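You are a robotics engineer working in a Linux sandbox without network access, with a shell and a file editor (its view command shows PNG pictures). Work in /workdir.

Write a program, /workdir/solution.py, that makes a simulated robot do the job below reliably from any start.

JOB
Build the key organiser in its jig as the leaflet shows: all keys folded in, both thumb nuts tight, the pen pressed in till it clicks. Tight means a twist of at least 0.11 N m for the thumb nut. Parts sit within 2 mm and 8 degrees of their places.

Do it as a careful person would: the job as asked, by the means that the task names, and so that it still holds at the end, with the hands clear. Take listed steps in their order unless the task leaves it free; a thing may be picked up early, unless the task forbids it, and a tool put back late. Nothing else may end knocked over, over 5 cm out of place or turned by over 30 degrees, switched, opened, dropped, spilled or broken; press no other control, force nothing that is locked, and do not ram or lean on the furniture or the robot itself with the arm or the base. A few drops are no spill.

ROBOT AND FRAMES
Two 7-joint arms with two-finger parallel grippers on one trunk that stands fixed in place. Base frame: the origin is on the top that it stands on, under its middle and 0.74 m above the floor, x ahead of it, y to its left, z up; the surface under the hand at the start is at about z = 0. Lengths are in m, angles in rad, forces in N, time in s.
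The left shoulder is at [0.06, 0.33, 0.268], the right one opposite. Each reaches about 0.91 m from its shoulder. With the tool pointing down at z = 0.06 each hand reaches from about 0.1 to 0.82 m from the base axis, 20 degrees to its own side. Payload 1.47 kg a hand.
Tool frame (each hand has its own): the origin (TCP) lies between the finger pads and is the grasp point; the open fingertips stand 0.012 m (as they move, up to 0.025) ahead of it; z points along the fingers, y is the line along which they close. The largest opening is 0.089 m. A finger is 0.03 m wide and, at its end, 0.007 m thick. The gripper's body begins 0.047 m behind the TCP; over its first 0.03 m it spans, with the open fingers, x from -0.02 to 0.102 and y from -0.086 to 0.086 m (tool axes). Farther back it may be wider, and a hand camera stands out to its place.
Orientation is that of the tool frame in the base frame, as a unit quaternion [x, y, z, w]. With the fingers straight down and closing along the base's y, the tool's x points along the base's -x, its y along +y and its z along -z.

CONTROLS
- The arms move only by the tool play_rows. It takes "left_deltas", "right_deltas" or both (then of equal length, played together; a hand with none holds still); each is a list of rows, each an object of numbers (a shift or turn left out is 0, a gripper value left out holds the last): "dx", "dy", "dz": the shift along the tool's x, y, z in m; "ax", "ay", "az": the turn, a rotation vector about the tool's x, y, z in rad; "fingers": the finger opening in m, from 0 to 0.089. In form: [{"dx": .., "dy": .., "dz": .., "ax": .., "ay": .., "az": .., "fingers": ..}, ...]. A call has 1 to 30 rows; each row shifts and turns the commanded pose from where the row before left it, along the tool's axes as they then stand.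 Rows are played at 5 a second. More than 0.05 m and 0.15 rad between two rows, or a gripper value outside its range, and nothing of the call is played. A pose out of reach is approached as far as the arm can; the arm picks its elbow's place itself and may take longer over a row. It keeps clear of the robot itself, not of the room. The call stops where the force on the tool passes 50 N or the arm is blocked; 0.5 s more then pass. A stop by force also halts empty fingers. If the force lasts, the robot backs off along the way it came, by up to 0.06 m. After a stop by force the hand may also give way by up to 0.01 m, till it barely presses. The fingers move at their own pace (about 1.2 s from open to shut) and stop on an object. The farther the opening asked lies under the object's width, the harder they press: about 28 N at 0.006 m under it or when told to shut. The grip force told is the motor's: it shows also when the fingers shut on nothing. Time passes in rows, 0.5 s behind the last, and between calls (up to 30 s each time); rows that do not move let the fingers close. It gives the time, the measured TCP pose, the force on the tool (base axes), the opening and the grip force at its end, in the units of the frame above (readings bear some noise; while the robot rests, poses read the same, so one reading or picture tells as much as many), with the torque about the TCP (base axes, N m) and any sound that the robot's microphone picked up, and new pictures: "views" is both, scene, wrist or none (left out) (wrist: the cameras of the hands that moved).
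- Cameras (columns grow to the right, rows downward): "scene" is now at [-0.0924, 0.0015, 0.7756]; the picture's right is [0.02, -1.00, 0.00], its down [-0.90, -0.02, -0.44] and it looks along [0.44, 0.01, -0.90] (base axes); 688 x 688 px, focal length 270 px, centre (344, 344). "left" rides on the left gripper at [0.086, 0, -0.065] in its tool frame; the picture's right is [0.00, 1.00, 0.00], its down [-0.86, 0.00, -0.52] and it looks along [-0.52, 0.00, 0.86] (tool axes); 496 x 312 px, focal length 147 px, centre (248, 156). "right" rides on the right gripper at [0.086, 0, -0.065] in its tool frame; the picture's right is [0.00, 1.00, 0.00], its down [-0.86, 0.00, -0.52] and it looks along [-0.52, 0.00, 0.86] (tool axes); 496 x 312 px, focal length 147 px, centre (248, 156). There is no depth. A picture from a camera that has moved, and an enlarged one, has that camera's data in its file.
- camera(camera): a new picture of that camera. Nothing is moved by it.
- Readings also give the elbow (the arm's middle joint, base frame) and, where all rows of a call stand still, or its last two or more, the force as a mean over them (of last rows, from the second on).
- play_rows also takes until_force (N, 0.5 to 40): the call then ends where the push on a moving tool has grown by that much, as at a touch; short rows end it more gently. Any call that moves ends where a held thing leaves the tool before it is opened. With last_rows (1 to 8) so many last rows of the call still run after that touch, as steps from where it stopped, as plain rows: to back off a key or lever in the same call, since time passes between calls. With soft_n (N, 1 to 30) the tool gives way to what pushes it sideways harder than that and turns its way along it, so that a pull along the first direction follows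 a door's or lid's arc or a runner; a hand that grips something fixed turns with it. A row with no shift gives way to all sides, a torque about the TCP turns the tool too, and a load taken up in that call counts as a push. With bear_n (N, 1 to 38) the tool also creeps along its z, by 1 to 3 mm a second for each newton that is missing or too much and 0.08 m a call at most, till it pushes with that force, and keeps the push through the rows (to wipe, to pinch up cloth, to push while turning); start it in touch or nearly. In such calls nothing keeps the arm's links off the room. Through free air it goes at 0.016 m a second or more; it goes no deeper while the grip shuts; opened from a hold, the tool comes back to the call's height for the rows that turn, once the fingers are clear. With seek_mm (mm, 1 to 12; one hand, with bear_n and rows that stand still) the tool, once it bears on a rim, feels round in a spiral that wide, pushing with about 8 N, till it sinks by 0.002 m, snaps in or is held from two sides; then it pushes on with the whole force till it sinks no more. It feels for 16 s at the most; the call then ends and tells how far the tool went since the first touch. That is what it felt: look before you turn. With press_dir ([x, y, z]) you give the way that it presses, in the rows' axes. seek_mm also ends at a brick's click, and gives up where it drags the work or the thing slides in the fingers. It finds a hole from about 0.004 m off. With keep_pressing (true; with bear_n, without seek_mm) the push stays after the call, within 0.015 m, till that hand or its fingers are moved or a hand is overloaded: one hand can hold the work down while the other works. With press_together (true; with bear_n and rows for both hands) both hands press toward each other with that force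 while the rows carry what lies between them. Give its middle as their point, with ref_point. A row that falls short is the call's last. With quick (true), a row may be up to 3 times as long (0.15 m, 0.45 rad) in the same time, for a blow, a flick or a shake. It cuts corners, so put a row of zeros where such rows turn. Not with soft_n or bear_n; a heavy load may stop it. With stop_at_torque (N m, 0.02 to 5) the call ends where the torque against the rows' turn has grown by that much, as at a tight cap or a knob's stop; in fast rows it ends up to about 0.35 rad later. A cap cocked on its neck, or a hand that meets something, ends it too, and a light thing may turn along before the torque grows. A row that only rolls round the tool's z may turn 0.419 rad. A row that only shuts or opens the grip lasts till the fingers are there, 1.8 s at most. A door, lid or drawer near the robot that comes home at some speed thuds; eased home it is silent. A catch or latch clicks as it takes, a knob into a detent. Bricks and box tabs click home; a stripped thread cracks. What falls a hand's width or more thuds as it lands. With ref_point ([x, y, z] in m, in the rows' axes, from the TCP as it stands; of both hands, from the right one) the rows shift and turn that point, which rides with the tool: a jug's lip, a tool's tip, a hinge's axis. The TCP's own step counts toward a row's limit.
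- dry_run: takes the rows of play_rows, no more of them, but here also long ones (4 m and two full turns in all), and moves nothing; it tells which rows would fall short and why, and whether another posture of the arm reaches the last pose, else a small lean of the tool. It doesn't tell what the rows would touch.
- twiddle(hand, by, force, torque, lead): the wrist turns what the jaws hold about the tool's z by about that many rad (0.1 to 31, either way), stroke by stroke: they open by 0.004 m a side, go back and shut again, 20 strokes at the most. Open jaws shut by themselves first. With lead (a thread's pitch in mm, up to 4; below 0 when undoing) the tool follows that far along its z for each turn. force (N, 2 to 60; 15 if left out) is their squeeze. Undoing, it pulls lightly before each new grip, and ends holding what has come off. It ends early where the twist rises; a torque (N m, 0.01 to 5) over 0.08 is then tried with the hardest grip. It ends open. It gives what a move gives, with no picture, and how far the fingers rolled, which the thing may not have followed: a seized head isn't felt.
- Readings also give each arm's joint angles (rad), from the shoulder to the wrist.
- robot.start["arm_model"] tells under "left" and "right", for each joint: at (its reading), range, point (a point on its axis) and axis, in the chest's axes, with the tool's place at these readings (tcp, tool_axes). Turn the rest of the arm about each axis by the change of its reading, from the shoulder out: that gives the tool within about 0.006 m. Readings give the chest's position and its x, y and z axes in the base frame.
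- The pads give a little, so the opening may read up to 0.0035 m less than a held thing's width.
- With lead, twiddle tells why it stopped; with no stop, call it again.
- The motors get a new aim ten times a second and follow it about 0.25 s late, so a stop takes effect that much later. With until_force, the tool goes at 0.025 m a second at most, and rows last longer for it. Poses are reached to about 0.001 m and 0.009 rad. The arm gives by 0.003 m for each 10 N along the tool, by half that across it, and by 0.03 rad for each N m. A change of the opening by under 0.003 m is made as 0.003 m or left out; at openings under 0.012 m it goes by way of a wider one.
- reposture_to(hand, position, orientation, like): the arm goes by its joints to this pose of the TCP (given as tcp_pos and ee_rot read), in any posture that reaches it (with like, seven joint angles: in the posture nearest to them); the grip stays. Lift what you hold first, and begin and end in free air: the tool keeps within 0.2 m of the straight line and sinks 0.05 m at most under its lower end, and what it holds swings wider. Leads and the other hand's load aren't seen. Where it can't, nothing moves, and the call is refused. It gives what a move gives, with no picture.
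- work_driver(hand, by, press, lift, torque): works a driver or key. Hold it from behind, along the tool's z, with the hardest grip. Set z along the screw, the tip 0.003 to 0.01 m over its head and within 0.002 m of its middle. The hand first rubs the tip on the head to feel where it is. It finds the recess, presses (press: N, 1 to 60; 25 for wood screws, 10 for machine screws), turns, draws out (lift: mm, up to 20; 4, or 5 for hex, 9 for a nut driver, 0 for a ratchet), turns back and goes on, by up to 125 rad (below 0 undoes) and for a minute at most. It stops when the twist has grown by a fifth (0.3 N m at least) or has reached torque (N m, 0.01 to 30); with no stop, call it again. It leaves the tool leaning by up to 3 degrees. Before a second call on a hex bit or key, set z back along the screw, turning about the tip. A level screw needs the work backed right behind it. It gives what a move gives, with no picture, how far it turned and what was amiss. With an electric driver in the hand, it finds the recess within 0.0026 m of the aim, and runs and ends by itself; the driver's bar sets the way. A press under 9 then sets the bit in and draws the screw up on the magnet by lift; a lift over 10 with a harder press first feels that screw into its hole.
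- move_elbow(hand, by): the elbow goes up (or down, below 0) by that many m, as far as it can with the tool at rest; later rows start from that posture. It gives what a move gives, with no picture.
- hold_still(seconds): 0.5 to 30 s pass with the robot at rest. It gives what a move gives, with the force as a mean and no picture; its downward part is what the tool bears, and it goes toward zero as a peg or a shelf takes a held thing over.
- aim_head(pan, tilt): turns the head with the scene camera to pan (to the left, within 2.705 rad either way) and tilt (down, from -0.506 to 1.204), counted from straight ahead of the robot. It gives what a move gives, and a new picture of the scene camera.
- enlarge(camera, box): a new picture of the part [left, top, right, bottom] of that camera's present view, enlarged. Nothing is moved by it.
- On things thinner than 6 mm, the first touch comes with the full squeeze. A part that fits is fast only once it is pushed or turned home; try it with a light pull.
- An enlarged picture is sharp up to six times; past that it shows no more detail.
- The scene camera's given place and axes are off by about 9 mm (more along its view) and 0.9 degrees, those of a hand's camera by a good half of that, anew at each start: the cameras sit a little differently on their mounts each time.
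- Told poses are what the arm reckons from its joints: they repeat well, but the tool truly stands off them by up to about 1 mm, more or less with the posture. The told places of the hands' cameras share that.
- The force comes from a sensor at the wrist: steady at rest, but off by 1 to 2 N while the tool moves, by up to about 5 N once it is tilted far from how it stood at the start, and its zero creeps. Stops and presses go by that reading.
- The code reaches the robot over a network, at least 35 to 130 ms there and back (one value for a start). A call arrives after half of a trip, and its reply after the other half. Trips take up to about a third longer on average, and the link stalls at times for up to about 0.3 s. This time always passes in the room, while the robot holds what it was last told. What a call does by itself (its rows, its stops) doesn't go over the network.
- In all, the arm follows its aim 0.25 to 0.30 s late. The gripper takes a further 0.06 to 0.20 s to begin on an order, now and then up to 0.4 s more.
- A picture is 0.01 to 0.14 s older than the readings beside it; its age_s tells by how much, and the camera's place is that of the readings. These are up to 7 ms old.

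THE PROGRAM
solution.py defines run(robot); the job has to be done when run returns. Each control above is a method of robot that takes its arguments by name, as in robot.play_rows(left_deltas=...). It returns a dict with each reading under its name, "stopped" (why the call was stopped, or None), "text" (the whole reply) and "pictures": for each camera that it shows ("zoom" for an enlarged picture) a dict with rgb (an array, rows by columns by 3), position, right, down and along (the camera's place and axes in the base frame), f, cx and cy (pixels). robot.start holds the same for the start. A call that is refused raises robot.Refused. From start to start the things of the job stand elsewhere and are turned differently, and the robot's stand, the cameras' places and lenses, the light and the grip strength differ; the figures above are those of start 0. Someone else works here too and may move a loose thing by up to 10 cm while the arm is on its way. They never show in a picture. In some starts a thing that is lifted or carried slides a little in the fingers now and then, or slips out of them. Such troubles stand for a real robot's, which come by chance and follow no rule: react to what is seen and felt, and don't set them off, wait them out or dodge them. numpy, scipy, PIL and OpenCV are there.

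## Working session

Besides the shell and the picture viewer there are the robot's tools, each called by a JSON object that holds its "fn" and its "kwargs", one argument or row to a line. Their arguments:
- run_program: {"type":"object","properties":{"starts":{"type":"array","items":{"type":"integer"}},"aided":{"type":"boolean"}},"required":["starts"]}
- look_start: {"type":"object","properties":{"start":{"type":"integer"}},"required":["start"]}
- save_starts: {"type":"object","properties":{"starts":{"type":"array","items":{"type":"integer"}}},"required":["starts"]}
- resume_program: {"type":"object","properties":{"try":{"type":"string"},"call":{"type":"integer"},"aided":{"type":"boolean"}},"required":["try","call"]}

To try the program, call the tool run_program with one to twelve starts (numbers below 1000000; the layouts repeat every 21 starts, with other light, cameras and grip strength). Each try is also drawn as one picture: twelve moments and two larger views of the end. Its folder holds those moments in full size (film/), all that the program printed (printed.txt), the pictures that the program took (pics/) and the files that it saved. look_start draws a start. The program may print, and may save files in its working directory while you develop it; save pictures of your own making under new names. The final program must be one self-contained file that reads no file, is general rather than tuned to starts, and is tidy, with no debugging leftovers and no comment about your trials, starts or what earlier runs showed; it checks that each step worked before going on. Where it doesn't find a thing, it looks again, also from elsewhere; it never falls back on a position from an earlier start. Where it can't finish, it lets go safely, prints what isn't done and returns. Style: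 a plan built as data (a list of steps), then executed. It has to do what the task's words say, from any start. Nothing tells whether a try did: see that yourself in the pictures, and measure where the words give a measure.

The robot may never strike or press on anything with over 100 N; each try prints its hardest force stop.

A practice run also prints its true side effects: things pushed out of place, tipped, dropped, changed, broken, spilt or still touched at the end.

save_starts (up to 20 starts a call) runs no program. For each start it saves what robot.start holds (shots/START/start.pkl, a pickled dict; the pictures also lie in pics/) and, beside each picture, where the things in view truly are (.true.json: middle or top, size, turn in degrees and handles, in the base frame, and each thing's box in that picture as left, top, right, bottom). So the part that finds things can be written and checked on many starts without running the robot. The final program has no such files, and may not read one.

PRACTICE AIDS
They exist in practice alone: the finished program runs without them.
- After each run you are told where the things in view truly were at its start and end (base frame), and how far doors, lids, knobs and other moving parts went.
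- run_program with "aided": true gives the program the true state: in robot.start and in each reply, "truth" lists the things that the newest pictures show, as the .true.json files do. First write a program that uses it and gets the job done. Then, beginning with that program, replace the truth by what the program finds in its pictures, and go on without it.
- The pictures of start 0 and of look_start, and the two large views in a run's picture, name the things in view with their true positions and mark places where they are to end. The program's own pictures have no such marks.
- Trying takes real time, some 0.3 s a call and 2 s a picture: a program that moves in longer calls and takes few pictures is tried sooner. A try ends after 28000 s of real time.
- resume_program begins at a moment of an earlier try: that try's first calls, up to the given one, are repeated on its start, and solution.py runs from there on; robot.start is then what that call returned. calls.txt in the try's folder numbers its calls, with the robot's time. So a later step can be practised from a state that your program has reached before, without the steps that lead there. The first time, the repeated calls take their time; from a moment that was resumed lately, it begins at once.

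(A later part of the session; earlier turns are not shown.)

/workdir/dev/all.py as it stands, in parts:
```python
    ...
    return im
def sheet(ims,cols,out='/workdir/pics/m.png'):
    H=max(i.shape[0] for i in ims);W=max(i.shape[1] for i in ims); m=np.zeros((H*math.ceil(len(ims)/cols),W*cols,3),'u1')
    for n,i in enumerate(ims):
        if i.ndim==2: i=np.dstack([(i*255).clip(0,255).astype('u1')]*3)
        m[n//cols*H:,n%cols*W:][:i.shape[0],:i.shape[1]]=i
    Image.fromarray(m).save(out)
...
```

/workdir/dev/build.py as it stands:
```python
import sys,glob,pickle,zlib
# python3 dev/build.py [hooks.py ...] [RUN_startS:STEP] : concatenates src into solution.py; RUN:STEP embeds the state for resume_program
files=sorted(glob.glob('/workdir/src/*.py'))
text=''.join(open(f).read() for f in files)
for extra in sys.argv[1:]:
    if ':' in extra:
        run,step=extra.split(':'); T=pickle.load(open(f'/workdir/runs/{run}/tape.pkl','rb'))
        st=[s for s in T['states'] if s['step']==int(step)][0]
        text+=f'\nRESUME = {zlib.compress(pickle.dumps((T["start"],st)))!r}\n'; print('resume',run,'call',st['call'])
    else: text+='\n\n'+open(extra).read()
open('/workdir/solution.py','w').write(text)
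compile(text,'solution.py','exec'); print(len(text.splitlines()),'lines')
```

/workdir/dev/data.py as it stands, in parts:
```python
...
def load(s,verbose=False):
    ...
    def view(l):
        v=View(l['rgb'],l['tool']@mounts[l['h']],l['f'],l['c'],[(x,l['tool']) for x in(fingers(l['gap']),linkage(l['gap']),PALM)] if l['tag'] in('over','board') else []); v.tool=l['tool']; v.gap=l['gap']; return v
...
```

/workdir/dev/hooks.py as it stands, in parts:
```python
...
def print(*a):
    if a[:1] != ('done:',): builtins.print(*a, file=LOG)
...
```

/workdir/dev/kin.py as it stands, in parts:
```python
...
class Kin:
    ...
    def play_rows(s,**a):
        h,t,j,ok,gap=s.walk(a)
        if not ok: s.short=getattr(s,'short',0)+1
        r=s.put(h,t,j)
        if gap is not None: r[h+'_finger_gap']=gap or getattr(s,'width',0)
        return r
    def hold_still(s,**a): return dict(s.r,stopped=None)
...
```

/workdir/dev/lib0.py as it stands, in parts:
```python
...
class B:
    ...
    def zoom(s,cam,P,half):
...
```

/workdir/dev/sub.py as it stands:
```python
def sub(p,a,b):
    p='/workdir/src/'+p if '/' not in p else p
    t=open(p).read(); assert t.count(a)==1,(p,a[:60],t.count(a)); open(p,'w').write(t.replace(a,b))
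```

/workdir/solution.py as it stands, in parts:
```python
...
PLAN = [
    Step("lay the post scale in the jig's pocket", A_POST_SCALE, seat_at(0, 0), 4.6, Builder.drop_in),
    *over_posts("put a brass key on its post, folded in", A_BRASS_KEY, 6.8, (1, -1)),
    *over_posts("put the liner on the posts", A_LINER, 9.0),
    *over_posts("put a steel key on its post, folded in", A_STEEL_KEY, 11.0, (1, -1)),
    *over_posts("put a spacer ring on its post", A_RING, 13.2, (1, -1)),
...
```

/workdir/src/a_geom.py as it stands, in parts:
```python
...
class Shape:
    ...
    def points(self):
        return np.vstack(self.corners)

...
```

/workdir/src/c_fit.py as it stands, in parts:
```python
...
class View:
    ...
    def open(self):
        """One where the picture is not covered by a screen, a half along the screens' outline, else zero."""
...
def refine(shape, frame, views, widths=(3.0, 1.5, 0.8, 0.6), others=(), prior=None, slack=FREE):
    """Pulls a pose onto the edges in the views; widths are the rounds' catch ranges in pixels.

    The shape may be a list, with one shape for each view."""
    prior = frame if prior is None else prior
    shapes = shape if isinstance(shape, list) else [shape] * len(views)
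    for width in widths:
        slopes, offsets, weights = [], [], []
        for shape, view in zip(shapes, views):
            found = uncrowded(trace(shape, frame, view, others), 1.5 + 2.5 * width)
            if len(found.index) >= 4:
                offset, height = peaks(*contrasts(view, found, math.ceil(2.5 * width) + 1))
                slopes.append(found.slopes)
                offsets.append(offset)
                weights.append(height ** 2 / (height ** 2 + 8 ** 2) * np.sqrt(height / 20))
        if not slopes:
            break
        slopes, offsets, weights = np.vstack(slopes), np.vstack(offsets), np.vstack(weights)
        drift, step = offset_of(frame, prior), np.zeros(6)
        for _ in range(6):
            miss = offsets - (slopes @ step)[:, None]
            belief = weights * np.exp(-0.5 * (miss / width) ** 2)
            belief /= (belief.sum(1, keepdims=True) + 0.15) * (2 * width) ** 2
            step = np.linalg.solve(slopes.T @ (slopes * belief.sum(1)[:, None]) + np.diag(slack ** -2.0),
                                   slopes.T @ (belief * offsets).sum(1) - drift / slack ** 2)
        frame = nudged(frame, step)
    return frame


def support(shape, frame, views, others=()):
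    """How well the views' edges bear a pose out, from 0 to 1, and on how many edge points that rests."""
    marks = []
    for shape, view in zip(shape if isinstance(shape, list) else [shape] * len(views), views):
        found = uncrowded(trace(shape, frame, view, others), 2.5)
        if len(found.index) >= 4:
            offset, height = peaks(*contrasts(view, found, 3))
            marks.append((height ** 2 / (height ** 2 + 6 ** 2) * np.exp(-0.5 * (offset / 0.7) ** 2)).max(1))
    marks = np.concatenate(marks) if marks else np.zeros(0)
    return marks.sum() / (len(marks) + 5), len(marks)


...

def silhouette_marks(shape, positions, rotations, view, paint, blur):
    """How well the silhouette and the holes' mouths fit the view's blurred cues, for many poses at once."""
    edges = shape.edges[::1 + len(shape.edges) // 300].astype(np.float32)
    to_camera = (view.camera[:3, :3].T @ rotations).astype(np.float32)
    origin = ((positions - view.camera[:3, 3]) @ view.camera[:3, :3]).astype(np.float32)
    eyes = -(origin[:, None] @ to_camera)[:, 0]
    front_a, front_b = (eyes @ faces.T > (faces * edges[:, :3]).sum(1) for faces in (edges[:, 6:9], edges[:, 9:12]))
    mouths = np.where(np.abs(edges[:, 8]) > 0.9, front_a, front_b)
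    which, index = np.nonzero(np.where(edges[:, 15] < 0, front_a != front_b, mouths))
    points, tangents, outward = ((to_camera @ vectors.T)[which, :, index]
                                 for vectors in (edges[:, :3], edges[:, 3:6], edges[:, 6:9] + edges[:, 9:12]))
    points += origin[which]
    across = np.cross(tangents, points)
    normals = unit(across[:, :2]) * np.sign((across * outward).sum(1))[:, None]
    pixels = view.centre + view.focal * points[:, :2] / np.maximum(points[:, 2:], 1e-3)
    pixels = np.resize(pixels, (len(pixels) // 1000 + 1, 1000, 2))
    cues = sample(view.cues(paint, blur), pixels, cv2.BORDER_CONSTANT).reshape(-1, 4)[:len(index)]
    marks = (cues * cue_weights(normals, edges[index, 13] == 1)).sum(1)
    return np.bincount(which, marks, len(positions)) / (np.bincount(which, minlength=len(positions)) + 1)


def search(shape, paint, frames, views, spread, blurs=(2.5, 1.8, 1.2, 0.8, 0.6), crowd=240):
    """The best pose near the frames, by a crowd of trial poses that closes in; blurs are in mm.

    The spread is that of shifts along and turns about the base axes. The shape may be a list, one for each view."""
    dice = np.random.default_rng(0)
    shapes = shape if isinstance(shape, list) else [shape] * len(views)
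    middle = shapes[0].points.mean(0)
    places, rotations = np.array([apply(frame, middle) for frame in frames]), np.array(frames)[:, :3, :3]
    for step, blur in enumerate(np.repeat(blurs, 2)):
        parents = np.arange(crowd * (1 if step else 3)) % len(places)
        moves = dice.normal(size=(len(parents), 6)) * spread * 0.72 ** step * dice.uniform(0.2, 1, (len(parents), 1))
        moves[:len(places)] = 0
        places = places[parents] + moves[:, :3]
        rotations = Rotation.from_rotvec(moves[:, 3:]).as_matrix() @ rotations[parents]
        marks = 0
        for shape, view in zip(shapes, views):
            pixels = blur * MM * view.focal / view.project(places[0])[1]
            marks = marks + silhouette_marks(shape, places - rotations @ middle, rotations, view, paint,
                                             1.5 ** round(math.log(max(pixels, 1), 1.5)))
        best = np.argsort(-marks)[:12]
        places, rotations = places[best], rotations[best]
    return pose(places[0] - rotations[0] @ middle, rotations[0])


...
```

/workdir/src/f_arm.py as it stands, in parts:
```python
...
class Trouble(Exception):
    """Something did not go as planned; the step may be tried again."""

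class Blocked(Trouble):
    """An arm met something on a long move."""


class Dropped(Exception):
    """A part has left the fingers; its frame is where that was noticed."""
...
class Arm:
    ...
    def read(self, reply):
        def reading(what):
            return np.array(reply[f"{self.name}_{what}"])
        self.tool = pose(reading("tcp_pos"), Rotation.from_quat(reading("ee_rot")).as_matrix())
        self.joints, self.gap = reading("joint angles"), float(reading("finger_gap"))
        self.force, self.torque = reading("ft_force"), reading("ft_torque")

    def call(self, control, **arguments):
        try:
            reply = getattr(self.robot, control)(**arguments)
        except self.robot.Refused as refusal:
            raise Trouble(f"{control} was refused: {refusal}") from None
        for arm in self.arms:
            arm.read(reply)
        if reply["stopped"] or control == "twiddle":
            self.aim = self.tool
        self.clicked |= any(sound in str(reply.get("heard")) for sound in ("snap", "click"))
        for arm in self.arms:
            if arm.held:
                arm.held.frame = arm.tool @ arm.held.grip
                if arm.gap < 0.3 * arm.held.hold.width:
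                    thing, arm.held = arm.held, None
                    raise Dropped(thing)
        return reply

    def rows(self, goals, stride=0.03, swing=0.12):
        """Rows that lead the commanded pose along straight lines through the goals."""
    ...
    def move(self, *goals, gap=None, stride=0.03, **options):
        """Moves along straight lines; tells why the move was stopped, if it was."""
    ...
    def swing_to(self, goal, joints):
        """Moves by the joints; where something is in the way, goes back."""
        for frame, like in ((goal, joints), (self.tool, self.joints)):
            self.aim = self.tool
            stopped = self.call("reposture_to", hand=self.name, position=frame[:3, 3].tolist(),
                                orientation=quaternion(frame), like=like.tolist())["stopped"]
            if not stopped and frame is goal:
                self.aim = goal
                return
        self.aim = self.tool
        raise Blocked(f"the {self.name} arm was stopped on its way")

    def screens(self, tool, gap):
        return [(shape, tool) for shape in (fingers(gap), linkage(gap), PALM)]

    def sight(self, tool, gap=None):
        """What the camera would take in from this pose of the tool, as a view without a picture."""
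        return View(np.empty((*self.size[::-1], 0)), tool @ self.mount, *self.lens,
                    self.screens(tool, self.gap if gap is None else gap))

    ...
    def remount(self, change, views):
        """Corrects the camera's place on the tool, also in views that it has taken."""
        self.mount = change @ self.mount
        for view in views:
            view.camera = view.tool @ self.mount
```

```bash
cd /workdir; export OMP_NUM_THREADS=1; cp -r src /tmp/src_before_tidy; cp solution.py /tmp/sol_before_tidy.py
python3 - <<'E'
import glob,re
exec(open('/workdir/dev/sub.py').read())
sub('f_arm.py','''class Blocked(Trouble):
    """An arm met something on a long move."""


''','')
sub('f_arm.py','raise Blocked(','raise Trouble(')
sub('f_arm.py','''        self.joints, self.gap = reading("joint angles"), float(reading("finger_gap"))
        self.force, self.torque = reading("ft_force"), reading("ft_torque")
''','''        self.joints, self.gap, self.force = reading("joint angles"), float(reading("finger_gap")), reading("ft_force")
''')
sub('f_arm.py','''    def sight(self, tool, gap=None):''','''    def sight(self, tool):''')
sub('f_arm.py','''tool @ self.mount, *self.lens,
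                    self.screens(tool, self.gap if gap is None else gap))''','''tool @ self.mount, *self.lens, self.screens(tool, self.gap))''')
sub('c_fit.py','''catch ranges in pixels.

    The shape may be a list, with one shape for each view."""''','''catch ranges in pixels."""''')
sub('c_fit.py','''    prior = frame if prior is None else prior
    shapes = shape if isinstance(shape, list) else [shape] * len(views)
''','''    prior = frame if prior is None else prior
''')
sub('c_fit.py','''        for shape, view in zip(shapes, views):
            found = uncrowded''','''        for view in views:
            found = uncrowded''')
sub('c_fit.py','''from 0 to 1, and on how many edge points that rests."""''','''from 0 to 1."""''')
sub('c_fit.py','''    for shape, view in zip(shape if isinstance(shape, list) else [shape] * len(views), views):''','''    for view in views:''')
sub('c_fit.py','''return marks.sum() / (len(marks) + 5), len(marks)''','''return marks.sum() / (len(marks) + 5)''')
sub('c_fit.py',''' about the base axes. The shape may be a list, one for each view."""''',''' about the base axes."""''')
sub('c_fit.py','''    shapes = shape if isinstance(shape, list) else [shape] * len(views)
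    middle = shapes[0].points.mean(0)''','''    middle = shape.points.mean(0)''')
sub('c_fit.py','''        for shape, view in zip(shapes, views):
            pixels = blur''','''        for view in views:
            pixels = blur''')
n=0
for f in glob.glob('src/*.py')+glob.glob('dev/*.py'):
    s=open(f).read(); out=''; i=0
    for m in re.finditer(r'(?<!def )\bsupport\(',s):
        j=m.end(); d=1
        while d: d+={'(':1,')':-1}.get(s[j],0); j+=1
        if s[j:j+3]=='[0]' and j>=i: out+=s[i:j]; i=j+3; n+=1
        else: print('left',f,s[m.start():j+6])
    open(f,'w').write(out+s[i:])
print(n)
s=open('src/a_geom.py').read()
open('src/a_geom.py','w').write('''"""Builds the key organiser in its jig.

The hands' cameras find the jig and the parts by fitting models of them to the pictures. The steps of PLAN, at the end
of this file, are then done in order: each part is looked at from near, taken, seen in the fingers together with the
jig, lowered by feel, and checked in its place. A step that goes amiss is tried again with what is then seen."""

'''+s)
E
python3 dev/build.py; diff /tmp/sol_before_tidy.py solution.py | grep '^>' | cut -c1-150
```

```text
left dev/meas.py support(make(*x),frame,V),2))
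 
left dev/t_seat.py support(thing.shape,f,[view],others),liken
17
2318 lines
> """Builds the key organiser in its jig.
> 
> The hands' cameras find the jig and the parts by fitting models of them to the pictures. The steps of PLAN, at the end
> of this file, are then done in order: each part is looked at from near, taken, seen in the fingers together with the
> jig, lowered by feel, and checked in its place. A step that goes amiss is tried again with what is then seen."""
> 
>     """Pulls a pose onto the edges in the views; widths are the rounds' catch ranges in pixels."""
>         for view in views:
>     """How well the views' edges bear a pose out, from 0 to 1."""
>     for view in views:
>     return marks.sum() / (len(marks) + 5)
>         fits.append((support(shape, fit, views, others) - price, fit))
>     if support(shape, seen, [view]) < 0.55:
>         seen = max(seen, tracked(shape, grip, [view], SLIPPED, slack=slack)[1], key=lambda each: support(shape, each, [view]))
>     merits = [support(shape, each, [view]) for each in (kept, seen)]
>     The spread is that of shifts along and turns about the base axes."""
>     middle = shape.points.mean(0)
>         for view in views:
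>     return support(SLOT, frame, views, others)
>                          + support(kind.shape, frame, [view], others) + paint / 2)
>         edges = 1.5 * (support(kind.shape, trial, views, others) - 0.4) + 0.5 * detail if close else 0
>         self.joints, self.gap, self.force = reading("joint angles"), float(reading("finger_gap")), reading("ft_force")
>         raise Trouble(f"the {self.name} arm was stopped on its way")
>     def sight(self, tool):
>         return View(np.empty((*self.size[::-1], 0)), tool @ self.mount, *self.lens, self.screens(tool, self.gap))
>                 if support(BOARD, frame, [view]) > 0.6 and span(frame[:3, 3], board.frame[:3, 3]) < 10 * MM:
>         merit = support(JIG, frame, [view], self.screens())
>         return (2 * merit + support(marks, seen, [view], self.screens(guide))) / 3, frame, seen @ inverse(guide.seat)
>         merits = np.array([support(kind.shape, frame, [view], others) for frame in frames])
```

{"fn": "run_program", "kwargs": {
  "starts": [20,22,36,37,38,39,40,42],
  "aided": false
}}

```text
start 20: the program ran to its end; ended at 875 s after 444 calls; force stops 0; side effects: none; picture: runs/031_start20/film.png
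truly, at the start (base frame, m): key jig middle [0.224, -0.12, 0.009], turned 101.0 degrees; post scale middle [0.335, 0.319, 0.024], turned 44.0 degrees; brass door key middle [0.275, 0.268, 0.017], turned -95.0 degrees; brass door key middle [0.231, 0.274, 0.017], turned -97.0 degrees; steel door key middle [0.28, -0.282, 0.017], turned -90.0 degrees; steel door key middle [0.235, -0.282, 0.017], turned -90.0 degrees; liner plate middle [0.322, 0.235, 0.023], turned -97.0 degrees; spacer ring middle [0.266, 0.193, 0.018], turned -97.0 degrees; spacer ring middle [0.222, 0.199, 0.018], turned -97.0 degrees; pen scale middle [0.38, -0.31, 0.02], turned -90.0 degrees; thumb nut middle [0.319, -0.217, 0.008], turned -149.0 degrees; thumb nut middle [0.257, -0.402, 0.01], turned 154.0 degrees; mini pen middle [0.364, -0.417, 0.003], turned -173.0 degrees; key organiser leaflet middle [0.554, -0.018, 0.133], turned -91.0 degrees; key organiser parts board middle [0.31, -0.31, 0.008], turned -90.0 degrees; key organiser parts board middle [0.302, 0.237, 0.009], turned -97.0 degrees
truly, at the end (base frame, m): key jig middle [0.224, -0.12, 0.009], turned 101.0 degrees; post scale middle [0.224, -0.12, 0.029], turned -79.0 degrees; brass door key middle [0.218, -0.089, 0.021], turned -79.0 degrees; steel door key middle [0.23, -0.149, 0.025], turned 101.0 degrees; liner plate middle [0.223, -0.119, 0.023], turned -79.0 degrees; pen scale middle [0.223, -0.119, 0.034], turned 101.0 degrees; thumb nut middle [0.214, -0.074, 0.044], turned 168.0 degrees; thumb nut middle [0.233, -0.166, 0.044], turned 172.0 degrees; mini pen middle [0.223, -0.118, 0.04], turned -79.0 degrees; key organiser parts board middle [0.31, -0.31, 0.008], turned -90.0 degrees; key organiser leaflet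 middle [0.554, -0.018, 0.133], turned -91.0 degrees; key organiser parts board middle [0.302, 0.237, 0.009], turned -97.0 degrees
done: lay the post scale in the jig's pocket
done: put a brass key on its post, folded in
done: put a brass key on its post, folded in
done: put the liner on the posts
done: put a steel key on its post, folded in
done: put a steel key on its post, folded in
done: put a spacer ring on its post
done: put a spacer ring on its post
done: put the pen scale on the posts, slot up
done: screw a thumb nut on tight
done: screw a thumb nut on tight
done: press the pen in till it clicks

start 22: the program ran to its end; ended at 960 s after 486 calls; force stops 0; side effects: none; picture: runs/031_start22/film.png
truly, at the start (base frame, m): key jig middle [0.39, -0.212, 0.009], turned -97.0 degrees; post scale middle [0.354, 0.142, 0.023], turned 146.0 degrees; brass door key middle [0.325, 0.081, 0.017], turned -101.0 degrees; brass door key middle [0.28, 0.09, 0.017], turned -101.0 degrees; steel door key middle [0.319, -0.423, 0.017], turned -88.0 degrees; steel door key middle [0.274, -0.424, 0.017], turned -88.0 degrees; liner plate middle [0.369, 0.044, 0.017], turned -101.0 degrees; spacer ring middle [0.31, 0.006, 0.018], turned -101.0 degrees; spacer ring middle [0.266, 0.015, 0.018], turned -101.0 degrees; pen scale middle [0.42, -0.448, 0.02], turned -88.0 degrees; thumb nut middle [0.254, -0.372, 0.014], turned -93.0 degrees; mini pen middle [0.254, -0.555, 0.003], turned 0.0 degrees; key organiser leaflet middle [0.586, -0.21, 0.133], turned -91.0 degrees; key organiser parts board middle [0.349, 0.048, 0.009], turned -101.0 degrees
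truly, at the end (base frame, m): key jig middle [0.39, -0.212, 0.009], turned -97.0 degrees; post scale middle [0.39, -0.212, 0.029], turned -97.0 degrees; brass door key middle [0.393, -0.181, 0.021], turned -97.0 degrees; liner plate middle [0.39, -0.212, 0.023], turned -97.0 degrees; pen scale middle [0.389, -0.211, 0.034], turned -98.0 degrees; thumb nut middle [0.384, -0.258, 0.044], turned -69.0 degrees; thumb nut middle [0.396, -0.165, 0.044], turned -146.0 degrees; mini pen middle [0.389, -0.212, 0.04], turned 82.0 degrees; key organiser leaflet middle [0.586, -0.21, 0.133], turned -91.0 degrees; key organiser parts board middle [0.35, -0.45, 0.008], turned -88.0 degrees; key organiser parts board middle [0.349, 0.048, 0.009], turned -101.0 degrees
the post scale caught on the pocket's rim
done: lay the post scale in the jig's pocket
done: put a brass key on its post, folded in
done: put a brass key on its post, folded in
done: put the liner on the posts
done: put a steel key on its post, folded in
done: put a steel key on its post, folded in
done: put a spacer ring on its post
done: put a spacer ring on its post
done: put the pen scale on the posts, slot up
done: screw a thumb nut on tight
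done: screw a thumb nut on tight
no clear way for the left arm
reposture_to was refused: it found no way there; nothing moved
done: press the pen in till it clicks

start 36: the program ran to its end; ended at 866 s after 467 calls; force stops 0; side effects: none; picture: runs/031_start36/film.png
truly, at the start (base frame, m): key jig middle [0.282, 0.104, 0.009], turned -132.0 degrees; post scale middle [0.334, 0.42, 0.025], turned 112.0 degrees; brass door key middle [0.28, 0.358, 0.017], turned -90.0 degrees; brass door key middle [0.235, 0.358, 0.017], turned -90.0 degrees; steel door key middle [0.28, -0.182, 0.017], turned -90.0 degrees; steel door key middle [0.235, -0.182, 0.017], turned -90.0 degrees; liner plate middle [0.331, 0.331, 0.022], turned -89.0 degrees; spacer ring middle [0.28, 0.282, 0.018], turned -90.0 degrees; spacer ring middle [0.235, 0.282, 0.018], turned -90.0 degrees; pen scale middle [0.38, -0.21, 0.02], turned -90.0 degrees; thumb nut middle [0.307, -0.282, 0.014], turned -49.0 degrees; thumb nut middle [0.196, -0.285, 0.008], turned -54.0 degrees; mini pen middle [0.33, -0.209, 0.015], turned -90.0 degrees; key organiser leaflet middle [0.565, -0.02, 0.133], turned -90.0 degrees; key organiser parts board middle [0.31, 0.33, 0.009], turned -90.0 degrees; key organiser parts board middle [0.31, -0.21, 0.008], turned -90.0 degrees
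truly, at the end (base frame, m): key jig middle [0.282, 0.104, 0.009], turned -132.0 degrees; post scale middle [0.282, 0.104, 0.029], turned 49.0 degrees; brass door key middle [0.303, 0.127, 0.021], turned -132.0 degrees; liner plate middle [0.282, 0.104, 0.023], turned -132.0 degrees; spacer ring middle [0.251, 0.068, 0.028], turned -70.0 degrees; pen scale middle [0.282, 0.104, 0.034], turned -132.0 degrees; thumb nut middle [0.313, 0.139, 0.044], turned -26.0 degrees; thumb nut middle [0.251, 0.068, 0.044], turned -50.0 degrees; mini pen middle [0.283, 0.105, 0.04], turned -132.0 degrees; key organiser parts board middle [0.31, 0.33, 0.009], turned -90.0 degrees; key organiser leaflet middle [0.565, -0.02, 0.133], turned -90.0 degrees; key organiser parts board middle [0.31, -0.21, 0.008], turned -90.0 degrees
done: lay the post scale in the jig's pocket
done: put a brass key on its post, folded in
done: put a brass key on its post, folded in
the liner slipped out of the fingers
done: put the liner on the posts
done: put a steel key on its post, folded in
done: put a steel key on its post, folded in
done: put a spacer ring on its post
done: put a spacer ring on its post
done: put the pen scale on the posts, slot up
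done: screw a thumb nut on tight
done: screw a thumb nut on tight
done: press the pen in till it clicks

start 37: the program ran to its end; ended at 884 s after 475 calls; force stops 0; side effects: none; picture: runs/031_start37/film.png
truly, at the start (base frame, m): key jig middle [0.386, 0.1, 0.009], turned 104.0 degrees; post scale middle [0.336, 0.473, 0.025], turned -61.0 degrees; brass door key middle [0.327, 0.413, 0.017], turned -92.0 degrees; brass door key middle [0.282, 0.414, 0.017], turned -92.0 degrees; steel door key middle [0.327, -0.119, 0.017], turned -94.0 degrees; steel door key middle [0.282, -0.116, 0.017], turned -94.0 degrees; liner plate middle [0.376, 0.383, 0.021], turned -92.0 degrees; spacer ring middle [0.325, 0.337, 0.018], turned -92.0 degrees; spacer ring middle [0.28, 0.338, 0.018], turned -92.0 degrees; pen scale middle [0.425, -0.154, 0.02], turned -94.0 degrees; thumb nut middle [0.455, -0.254, 0.006], turned 63.0 degrees; thumb nut middle [0.439, -0.063, 0.01], turned -26.0 degrees; mini pen middle [0.307, -0.224, 0.011], turned 100.0 degrees; key organiser leaflet middle [0.612, 0.047, 0.133], turned -90.0 degrees; key organiser parts board middle [0.355, -0.149, 0.008], turned -94.0 degrees; key organiser parts board middle [0.356, 0.384, 0.009], turned -92.0 degrees
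truly, at the end (base frame, m): key jig middle [0.386, 0.1, 0.009], turned 104.0 degrees; post scale middle [0.386, 0.1, 0.029], turned -76.0 degrees; brass door key middle [0.379, 0.131, 0.021], turned -76.0 degrees; brass door key middle [0.394, 0.07, 0.021], turned 103.0 degrees; steel door key middle [0.38, 0.13, 0.025], turned -76.0 degrees; steel door key middle [0.393, 0.071, 0.025], turned 104.0 degrees; liner plate middle [0.386, 0.1, 0.023], turned -76.0 degrees; spacer ring middle [0.375, 0.146, 0.028], turned -109.0 degrees; spacer ring middle [0.397, 0.055, 0.028], turned -171.0 degrees; pen scale middle [0.386, 0.1, 0.034], turned -76.0 degrees; thumb nut middle [0.397, 0.055, 0.044], turned 78.0 degrees; thumb nut middle [0.375, 0.146, 0.044], turned -95.0 degrees; mini pen middle [0.386, 0.098, 0.04], turned 104.0 degrees; key organiser leaflet middle [0.612, 0.047, 0.133], turned -90.0 degrees; key organiser parts board middle [0.356, 0.384, 0.009], turned -92.0 degrees; key organiser parts board middle [0.356, -0.153, 0.008], turned -92.0 degrees
done: lay the post scale in the jig's pocket
done: put a brass key on its post, folded in
done: put a brass key on its post, folded in
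done: put the liner on the posts
done: put a steel key on its post, folded in
done: put a steel key on its post, folded in
done: put a spacer ring on its post
done: put a spacer ring on its post
done: put the pen scale on the posts, slot up
done: screw a thumb nut on tight
done: screw a thumb nut on tight
the pen does not lie as it should
done: press the pen in till it clicks

start 38: the program ran to its end; ended at 870 s after 450 calls; force stops 0; side effects: none; picture: runs/031_start38/film.png
truly, at the start (base frame, m): key jig middle [0.386, -0.234, 0.009], turned 85.0 degrees; post scale middle [0.482, 0.129, 0.016], turned -80.0 degrees; brass door key middle [0.324, 0.098, 0.017], turned -97.0 degrees; brass door key middle [0.279, 0.103, 0.017], turned -97.0 degrees; steel door key middle [0.323, -0.454, 0.017], turned -92.0 degrees; steel door key middle [0.278, -0.453, 0.017], turned -92.0 degrees; liner plate middle [0.37, 0.064, 0.017], turned -97.0 degrees; spacer ring middle [0.315, 0.022, 0.018], turned -97.0 degrees; spacer ring middle [0.27, 0.028, 0.018], turned -97.0 degrees; pen scale middle [0.422, -0.485, 0.02], turned -92.0 degrees; thumb nut middle [0.296, -0.521, 0.014], turned 38.0 degrees; thumb nut middle [0.403, -0.393, 0.009], turned -134.0 degrees; mini pen middle [0.372, -0.483, 0.015], turned -92.0 degrees; key organiser parts board middle [0.351, 0.066, 0.009], turned -97.0 degrees; key organiser leaflet middle [0.593, -0.174, 0.133], turned -90.0 degrees; key organiser parts board middle [0.352, -0.483, 0.008], turned -92.0 degrees
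truly, at the end (base frame, m): key jig middle [0.386, -0.235, 0.009], turned 85.0 degrees; post scale middle [0.386, -0.234, 0.029], turned -95.0 degrees; brass door key middle [0.389, -0.203, 0.021], turned -95.0 degrees; brass door key middle [0.383, -0.266, 0.021], turned 85.0 degrees; steel door key middle [0.39, -0.204, 0.025], turned -95.0 degrees; steel door key middle [0.384, -0.266, 0.025], turned 85.0 degrees; liner plate middle [0.386, -0.235, 0.023], turned -95.0 degrees; spacer ring middle [0.391, -0.187, 0.028], turned -112.0 degrees; spacer ring middle [0.382, -0.281, 0.028], turned -178.0 degrees; pen scale middle [0.386, -0.234, 0.034], turned -96.0 degrees; thumb nut middle [0.382, -0.281, 0.044], turned 88.0 degrees; thumb nut middle [0.391, -0.187, 0.044], turned 99.0 degrees; mini pen middle [0.387, -0.233, 0.04], turned -96.0 degrees; key organiser leaflet middle [0.593, -0.174, 0.133], turned -90.0 degrees; key organiser parts board middle [0.352, -0.483, 0.008], turned -92.0 degrees; key organiser parts board middle [0.351, 0.066, 0.009], turned -97.0 degrees
the post scale caught on the pocket's rim
the post scale caught on the pocket's rim
done: lay the post scale in the jig's pocket
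done: put a brass key on its post, folded in
done: put a brass key on its post, folded in
done: put the liner on the posts
done: put a steel key on its post, folded in
done: put a steel key on its post, folded in
done: put a spacer ring on its post
done: put a spacer ring on its post
done: put the pen scale on the posts, slot up
done: screw a thumb nut on tight
done: screw a thumb nut on tight
done: press the pen in till it clicks

start 39: the program ran to its end; ended at 819 s after 420 calls; force stops 0; side effects: none; picture: runs/031_start39/film.png
truly, at the start (base frame, m): key jig middle [0.39, 0.131, 0.009], turned -113.0 degrees; post scale middle [0.475, 0.378, 0.023], turned -14.0 degrees; brass door key middle [0.328, 0.41, 0.017], turned -89.0 degrees; brass door key middle [0.283, 0.409, 0.017], turned -89.0 degrees; steel door key middle [0.33, -0.132, 0.017], turned -90.0 degrees; steel door key middle [0.285, -0.132, 0.017], turned -90.0 degrees; liner plate middle [0.378, 0.383, 0.017], turned -89.0 degrees; spacer ring middle [0.329, 0.334, 0.018], turned -89.0 degrees; spacer ring middle [0.284, 0.333, 0.018], turned -89.0 degrees; pen scale middle [0.43, -0.16, 0.02], turned -90.0 degrees; thumb nut middle [0.281, -0.184, 0.014], turned -175.0 degrees; thumb nut middle [0.329, -0.254, 0.008], turned 68.0 degrees; mini pen middle [0.237, -0.096, 0.003], turned 83.0 degrees; key organiser leaflet middle [0.581, 0.104, 0.133], turned -89.0 degrees; key organiser parts board middle [0.358, 0.383, 0.009], turned -89.0 degrees; key organiser parts board middle [0.36, -0.16, 0.008], turned -90.0 degrees
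truly, at the end (base frame, m): key jig middle [0.39, 0.131, 0.009], turned -113.0 degrees; post scale middle [0.39, 0.131, 0.029], turned -113.0 degrees; brass door key middle [0.403, 0.159, 0.021], turned -112.0 degrees; brass door key middle [0.378, 0.102, 0.021], turned 68.0 degrees; steel door key middle [0.378, 0.102, 0.025], turned 67.0 degrees; liner plate middle [0.39, 0.131, 0.023], turned -112.0 degrees; spacer ring middle [0.408, 0.174, 0.028], turned -111.0 degrees; spacer ring middle [0.372, 0.087, 0.028], turned -127.0 degrees; pen scale middle [0.39, 0.13, 0.034], turned -113.0 degrees; thumb nut middle [0.408, 0.174, 0.044], turned -172.0 degrees; thumb nut middle [0.372, 0.087, 0.044], turned 109.0 degrees; mini pen middle [0.39, 0.129, 0.04], turned 68.0 degrees; key organiser leaflet middle [0.581, 0.104, 0.133], turned -89.0 degrees; key organiser parts board middle [0.36, -0.16, 0.008], turned -90.0 degrees; key organiser parts board middle [0.358, 0.383, 0.009], turned -89.0 degrees
done: lay the post scale in the jig's pocket
done: put a brass key on its post, folded in
done: put a brass key on its post, folded in
done: put the liner on the posts
done: put a steel key on its post, folded in
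done: put a steel key on its post, folded in
done: put a spacer ring on its post
done: put a spacer ring on its post
done: put the pen scale on the posts, slot up
done: screw a thumb nut on tight
done: screw a thumb nut on tight
done: press the pen in till it clicks

start 40: the program ran to its end; ended at 902 s after 470 calls; force stops 0; side effects: none; picture: runs/031_start40/film.png
truly, at the start (base frame, m): key jig middle [0.382, 0.079, 0.009], turned -175.0 degrees; post scale middle [0.289, 0.367, 0.028], turned 69.0 degrees; brass door key middle [0.325, 0.306, 0.017], turned -94.0 degrees; brass door key middle [0.279, 0.306, 0.017], turned -95.0 degrees; steel door key middle [0.33, -0.232, 0.017], turned -90.0 degrees; steel door key middle [0.285, -0.232, 0.017], turned -90.0 degrees; liner plate middle [0.373, 0.275, 0.017], turned -94.0 degrees; spacer ring middle [0.32, 0.23, 0.018], turned -94.0 degrees; spacer ring middle [0.275, 0.233, 0.018], turned -94.0 degrees; pen scale middle [0.43, -0.26, 0.02], turned -90.0 degrees; thumb nut middle [0.47, -0.352, 0.008], turned 0.0 degrees; thumb nut middle [0.263, -0.299, 0.014], turned 69.0 degrees; mini pen middle [0.42, -0.17, 0.009], turned 12.0 degrees; key organiser leaflet middle [0.607, -0.044, 0.133], turned -89.0 degrees; key organiser parts board middle [0.353, 0.276, 0.009], turned -94.0 degrees; key organiser parts board middle [0.36, -0.26, 0.008], turned -90.0 degrees
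truly, at the end (base frame, m): key jig middle [0.382, 0.079, 0.009], turned -175.0 degrees; post scale middle [0.382, 0.079, 0.029], turned 5.0 degrees; brass door key middle [0.414, 0.082, 0.021], turned -174.0 degrees; brass door key middle [0.351, 0.077, 0.021], turned 6.0 degrees; steel door key middle [0.413, 0.083, 0.025], turned -174.0 degrees; liner plate middle [0.383, 0.08, 0.023], turned -174.0 degrees; spacer ring middle [0.428, 0.084, 0.028], turned -90.0 degrees; spacer ring middle [0.336, 0.074, 0.028], turned -89.0 degrees; pen scale middle [0.382, 0.08, 0.034], turned 5.0 degrees; thumb nut middle [0.336, 0.075, 0.044], turned -10.0 degrees; thumb nut middle [0.429, 0.084, 0.044], turned 41.0 degrees; mini pen middle [0.381, 0.08, 0.04], turned 5.0 degrees; key organiser parts board middle [0.353, 0.276, 0.009], turned -94.0 degrees; key organiser leaflet middle [0.607, -0.044, 0.133], turned -89.0 degrees; key organiser parts board middle [0.36, -0.26, 0.008], turned -90.0 degrees
done: lay the post scale in the jig's pocket
done: put a brass key on its post, folded in
done: put a brass key on its post, folded in
done: put the liner on the posts
done: put a steel key on its post, folded in
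done: put a steel key on its post, folded in
done: put a spacer ring on its post
done: put a spacer ring on its post
done: put the pen scale on the posts, slot up
done: screw a thumb nut on tight
done: screw a thumb nut on tight
done: press the pen in till it clicks

start 42: the program ran to its end; ended at 998 s after 548 calls; force stops 0; side effects: none; picture: runs/031_start42/film.png
truly, at the start (base frame, m): key jig middle [0.259, 0.101, 0.009], turned -45.0 degrees; post scale middle [0.359, 0.305, 0.03], turned -81.0 degrees; brass door key middle [0.28, 0.358, 0.017], turned -90.0 degrees; brass door key middle [0.235, 0.358, 0.017], turned -90.0 degrees; steel door key middle [0.28, -0.182, 0.017], turned -90.0 degrees; steel door key middle [0.235, -0.182, 0.017], turned -90.0 degrees; liner plate middle [0.33, 0.33, 0.017], turned -90.0 degrees; spacer ring middle [0.28, 0.282, 0.018], turned -90.0 degrees; spacer ring middle [0.235, 0.282, 0.018], turned -90.0 degrees; pen scale middle [0.38, -0.21, 0.02], turned -90.0 degrees; thumb nut middle [0.197, -0.19, 0.008], turned -164.0 degrees; thumb nut middle [0.199, -0.272, 0.01], turned 180.0 degrees; mini pen middle [0.33, -0.209, 0.015], turned -90.0 degrees; key organiser leaflet middle [0.535, 0.118, 0.133], turned -92.0 degrees; key organiser parts board middle [0.31, 0.33, 0.009], turned -90.0 degrees; key organiser parts board middle [0.31, -0.21, 0.008], turned -90.0 degrees
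truly, at the end (base frame, m): key jig middle [0.259, 0.101, 0.009], turned -45.0 degrees; post scale middle [0.259, 0.101, 0.029], turned 135.0 degrees; brass door key middle [0.281, 0.079, 0.021], turned 135.0 degrees; brass door key middle [0.237, 0.123, 0.021], turned -45.0 degrees; steel door key middle [0.281, 0.079, 0.025], turned 135.0 degrees; steel door key middle [0.237, 0.123, 0.025], turned -45.0 degrees; liner plate middle [0.259, 0.101, 0.023], turned 135.0 degrees; spacer ring middle [0.226, 0.134, 0.028], turned -59.0 degrees; spacer ring middle [0.293, 0.067, 0.028], turned -62.0 degrees; pen scale middle [0.259, 0.101, 0.034], turned -45.0 degrees; thumb nut middle [0.226, 0.134, 0.044], turned 83.0 degrees; thumb nut middle [0.293, 0.067, 0.044], turned 118.0 degrees; mini pen middle [0.258, 0.101, 0.04], turned -45.0 degrees; key organiser leaflet middle [0.535, 0.118, 0.133], turned -92.0 degrees; key organiser parts board middle [0.309, 0.33, 0.009], turned -90.0 degrees; key organiser parts board middle [0.31, -0.21, 0.008], turned -90.0 degrees
done: lay the post scale in the jig's pocket
the brass key slipped out of the fingers
the brass key slipped out of the fingers
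done: put a brass key on its post, folded in
done: put a brass key on its post, folded in
done: put the liner on the posts
done: put a steel key on its post, folded in
done: put a steel key on its post, folded in
done: put a spacer ring on its post
done: put a spacer ring on its post
done: put the pen scale on the posts, slot up
done: screw a thumb nut on tight
the thumb nut slipped out of the fingers
done: screw a thumb nut on tight
done: press the pen in till it clicks
```

```bash
cd /workdir; cmp solution.py runs/031_start20/solution.py && echo "solution.py is the version that ran"; ls runs/031_start20 runs/031_start20/film; ls runs/031_start20/pics | tail -3; head -5 runs/031_start20/calls.txt | cut -c1-250; grep -n "twiddle" runs/031_start20/calls.txt | cut -c1-300; tail -12 runs/031_start20/calls.txt | cut -c1-250
```

```text
solution.py is the version that ran
runs/031_start20:
calls.txt
film
film.png
pics
printed.txt
solution.py

runs/031_start20/film:
00_0s.png
01_25s.png
02_74s.png
03_109s.png
04_139s.png
05_172s.png
06_214s.png
07_267s.png
08_335s.png
09_525s.png
10_711s.png
11_875s.png
480_zoom.png
481_zoom.json
481_zoom.png
1 1.8 s reposture_to
2 3.3 s reposture_to
3 4.4 s hold_still
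4 4.5 s enlarge
5 4.6 s enlarge
328:328 462.3 s twiddle
330:330 524.9 s twiddle
332:332 561.6 s twiddle
392:392 710.5 s twiddle
394:394 773.9 s twiddle
396:396 799.3 s twiddle
433 856.0 s dry_run
434 857.1 s hold_still
435 857.2 s enlarge
436 857.4 s enlarge
437 857.5 s enlarge
438 859.1 s play_rows
439 861.2 s play_rows
440 870.1 s play_rows
441 871.4 s play_rows
442 872.6 s play_rows
443 873.7 s play_rows
444 874.6 s play_rows
```

View /workdir/runs/031_start20/film.png

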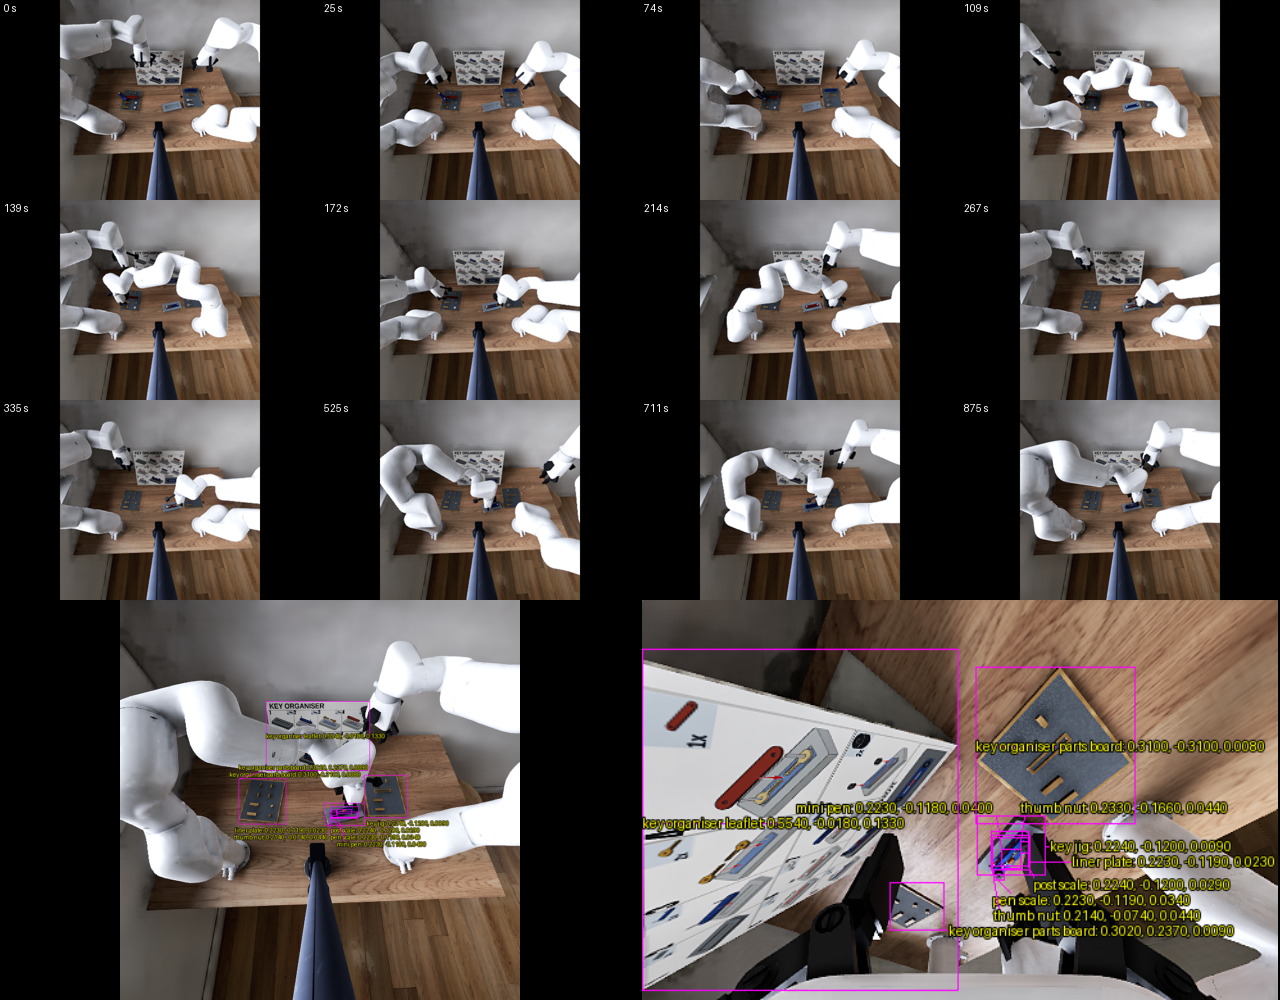

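```bash
cd /workdir; export OMP_NUM_THREADS=1; cat runs/031_start20/pics/481_zoom.json; cat > dev/chk.py <<'E'
# python3 dev/chk.py RUN S:x,y,yaw ... : the jig seen from above after the brass keys, after the rings, and in the last picture
import sys,glob,json,cv2,numpy as np
from PIL import Image
run=sys.argv[1]; rows=[]
for item in sys.argv[2:]:
    s,p=item.split(':'); x,y,yaw=map(float,p.split(',')); yaw=np.radians(yaw); d=f'/workdir/runs/{run}_start{s}'
    calls=[l.split() for l in open(d+'/calls.txt')]; names=[c[3] for c in calls]
    files=sorted(glob.glob(d+'/pics/*zoom.png'),key=lambda f:int(f.split('/')[-1].split('_')[0]))
    at=[i for i,n in enumerate(names) if n=='enlarge']; files=dict(zip(at,files[-len(at):])); groups=[]
    for i in at:
        if names[i-1]!='enlarge': groups.append([])
        groups[-1].append(i)
    def top(g,z):
        u,v=np.meshgrid(np.linspace(-.07,.07,400),np.linspace(.026,-.026,148))
        P=np.dstack([x+u*np.cos(yaw)-v*np.sin(yaw),y+u*np.sin(yaw)+v*np.cos(yaw),z+0*u]); out=np.zeros((148,400,3),'u1'); cov=np.zeros((148,400),bool)
        for i in g:
            c=json.load(open(files[i][:-3]+'json')); im=np.array(Image.open(files[i]).convert('RGB')); L=(P-c['position'])@np.array([c['right'],c['down'],c['along']]).T
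            px=(c['f']*L[...,:2]/L[...,2:]+(c['cx']-.5,c['cy']-.5)).astype('f4'); ok=((px>-1)&(px<im.shape[1::-1])).all(2)&(L[...,2]>0)
            out[ok]=cv2.remap(im,px,None,cv2.INTER_LINEAR,borderMode=cv2.BORDER_REPLICATE)[ok]; cov|=ok
        return out,cov.mean()
    looks=[g for g in groups if names[g[0]-4:g[0]-1]==['play_rows']*3 and top(g,.02)[1]>.75]
    tw=[i for i,n in enumerate(names) if n=='twiddle']; early=[g for g in looks if g[0]<tw[0]]
    ims=[top(early[-7],.022)[0],top(early[-2],.028)[0],top(groups[-1],.04)[0]]
    cv2.putText(ims[0],s,(3,16),0,.6,(255,255,0),2); rows.append(np.hstack(ims))
    print(s,'looks before the nuts',len(early),'twiddle lengths',[round(float(calls[i][1])-float(calls[i-1][1])) for i in tw])
Image.fromarray(np.vstack(rows)).save('/workdir/pics/m.png')
E
python3 dev/chk.py 031 20:0.224,-0.12,101 22:0.39,-0.212,-97 36:0.282,0.104,-132 37:0.386,0.1,104 38:0.386,-0.235,85 39:0.39,0.131,-113 40:0.382,0.079,-175 42:0.259,0.101,-45
```

```text
{"position": [0.2618, -0.1797, 0.1636], "right": [-0.979, -0.2039, 0.0006], "down": [-0.1742, 0.8378, 0.5174], "along": [-0.1059, 0.5065, -0.8557], "f": 588.5, "cx": 128.0, "cy": -88.0, "age_s": 0.018}20 looks before the nuts 9 twiddle lengths [64, 62, 36, 64, 62, 24]
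22 looks before the nuts 9 twiddle lengths [63, 61, 36, 60, 62, 36]
36 looks before the nuts 9 twiddle lengths [64, 61, 34, 66, 63, 25]
37 looks before the nuts 9 twiddle lengths [62, 61, 36, 64, 62, 35]
38 looks before the nuts 9 twiddle lengths [63, 63, 36, 64, 62, 35]
39 looks before the nuts 9 twiddle lengths [63, 62, 45, 62, 61, 35]
40 looks before the nuts 9 twiddle lengths [63, 61, 35, 62, 61, 35]
42 looks before the nuts 9 twiddle lengths [63, 62, 36, 61, 61, 36]
```

View /workdir/pics/m.png

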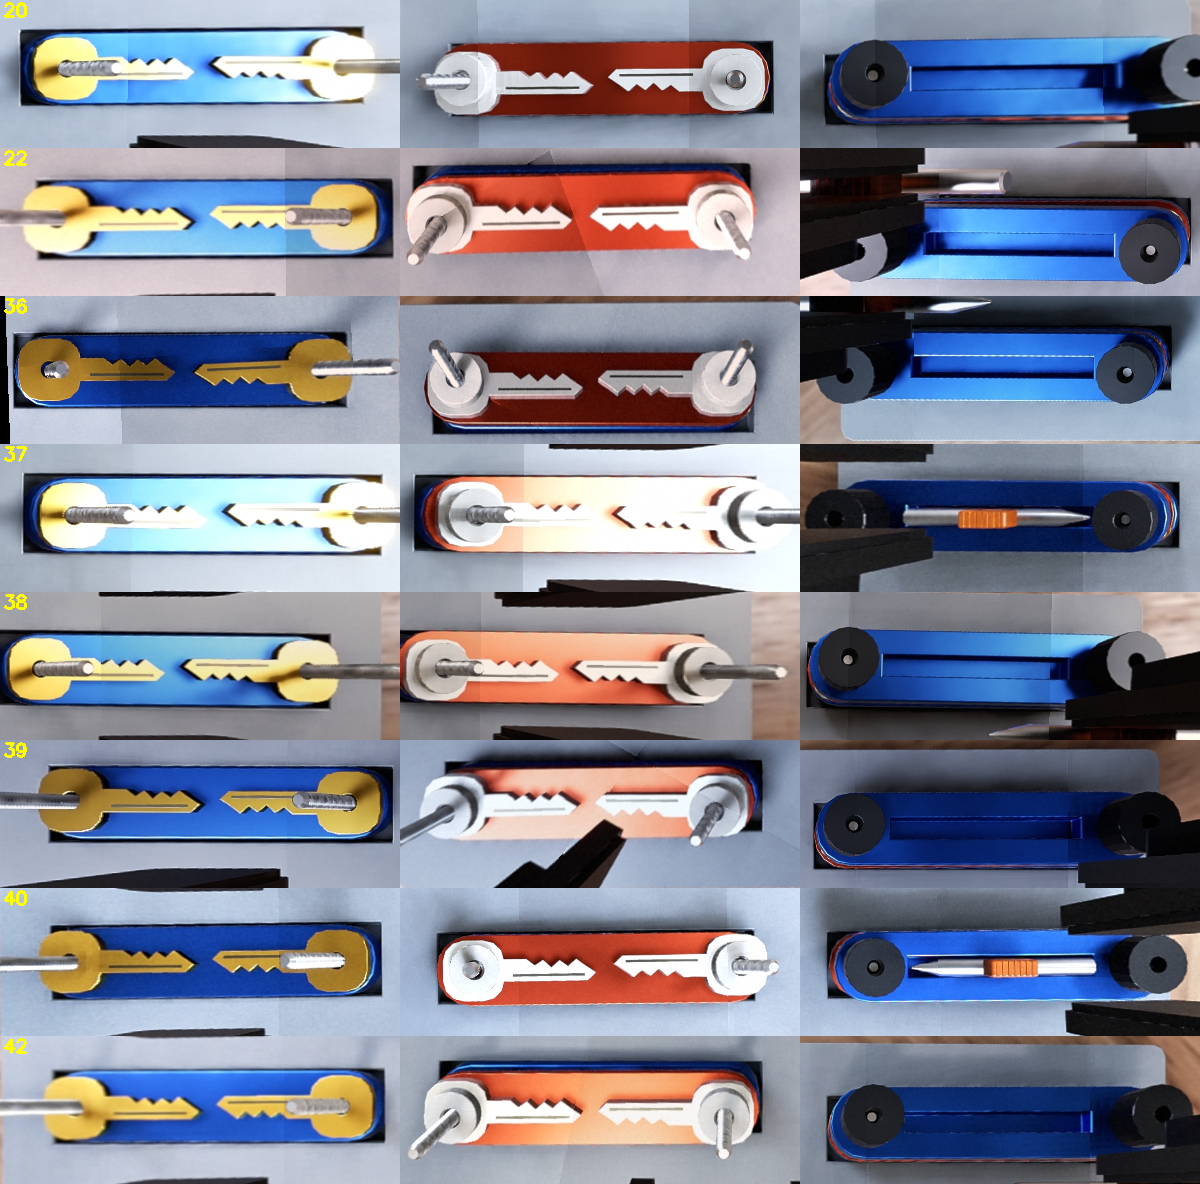

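```bash
cd /workdir; cp solution.py dev/final_031.py; grep -n twiddle runs/031_start36/calls.txt | tail -1
cat > solution.py <<'E'
import numpy as np
def run(robot):
    r = robot.start
    h = min(("left", "right"), key=lambda k: r[k + "_tcp_pos"][2])
    def nut(tag):
        p = robot.camera(camera=h); s = robot.hold_still(seconds=0.5)
        t = min((e for e in p["truth"] if "nut" in e["name"]), key=lambda e: np.linalg.norm(np.subtract(e["centre"], s[h + "_tcp_pos"])[:2]), default={})
        print(tag, "nut yaw", t.get("yaw"), "z", t.get("centre", [0, 0, 0])[2], "twist z", s[h + "_ft_torque"][2], "gap", s[h + "_finger_gap"])
    print([l[:260] for l in r["text"].split("\n") if not l.startswith(("left", "right", "chest", "head", "truth"))])
    nut("open")
    robot.play_rows(**{h + "_deltas": [{"fingers": 0.0}]})
    nut("shut")
    for k in range(8):
        robot.play_rows(**{h + "_deltas": [{"az": 0.012}, {}, {}]})
        nut(f"roll {(k + 1) * 0.012 * 57.3:.1f} deg")
    robot.play_rows(**{h + "_deltas": [{"fingers": 0.03}]})
E
```

```text
436:436 819.4 s twiddle
```

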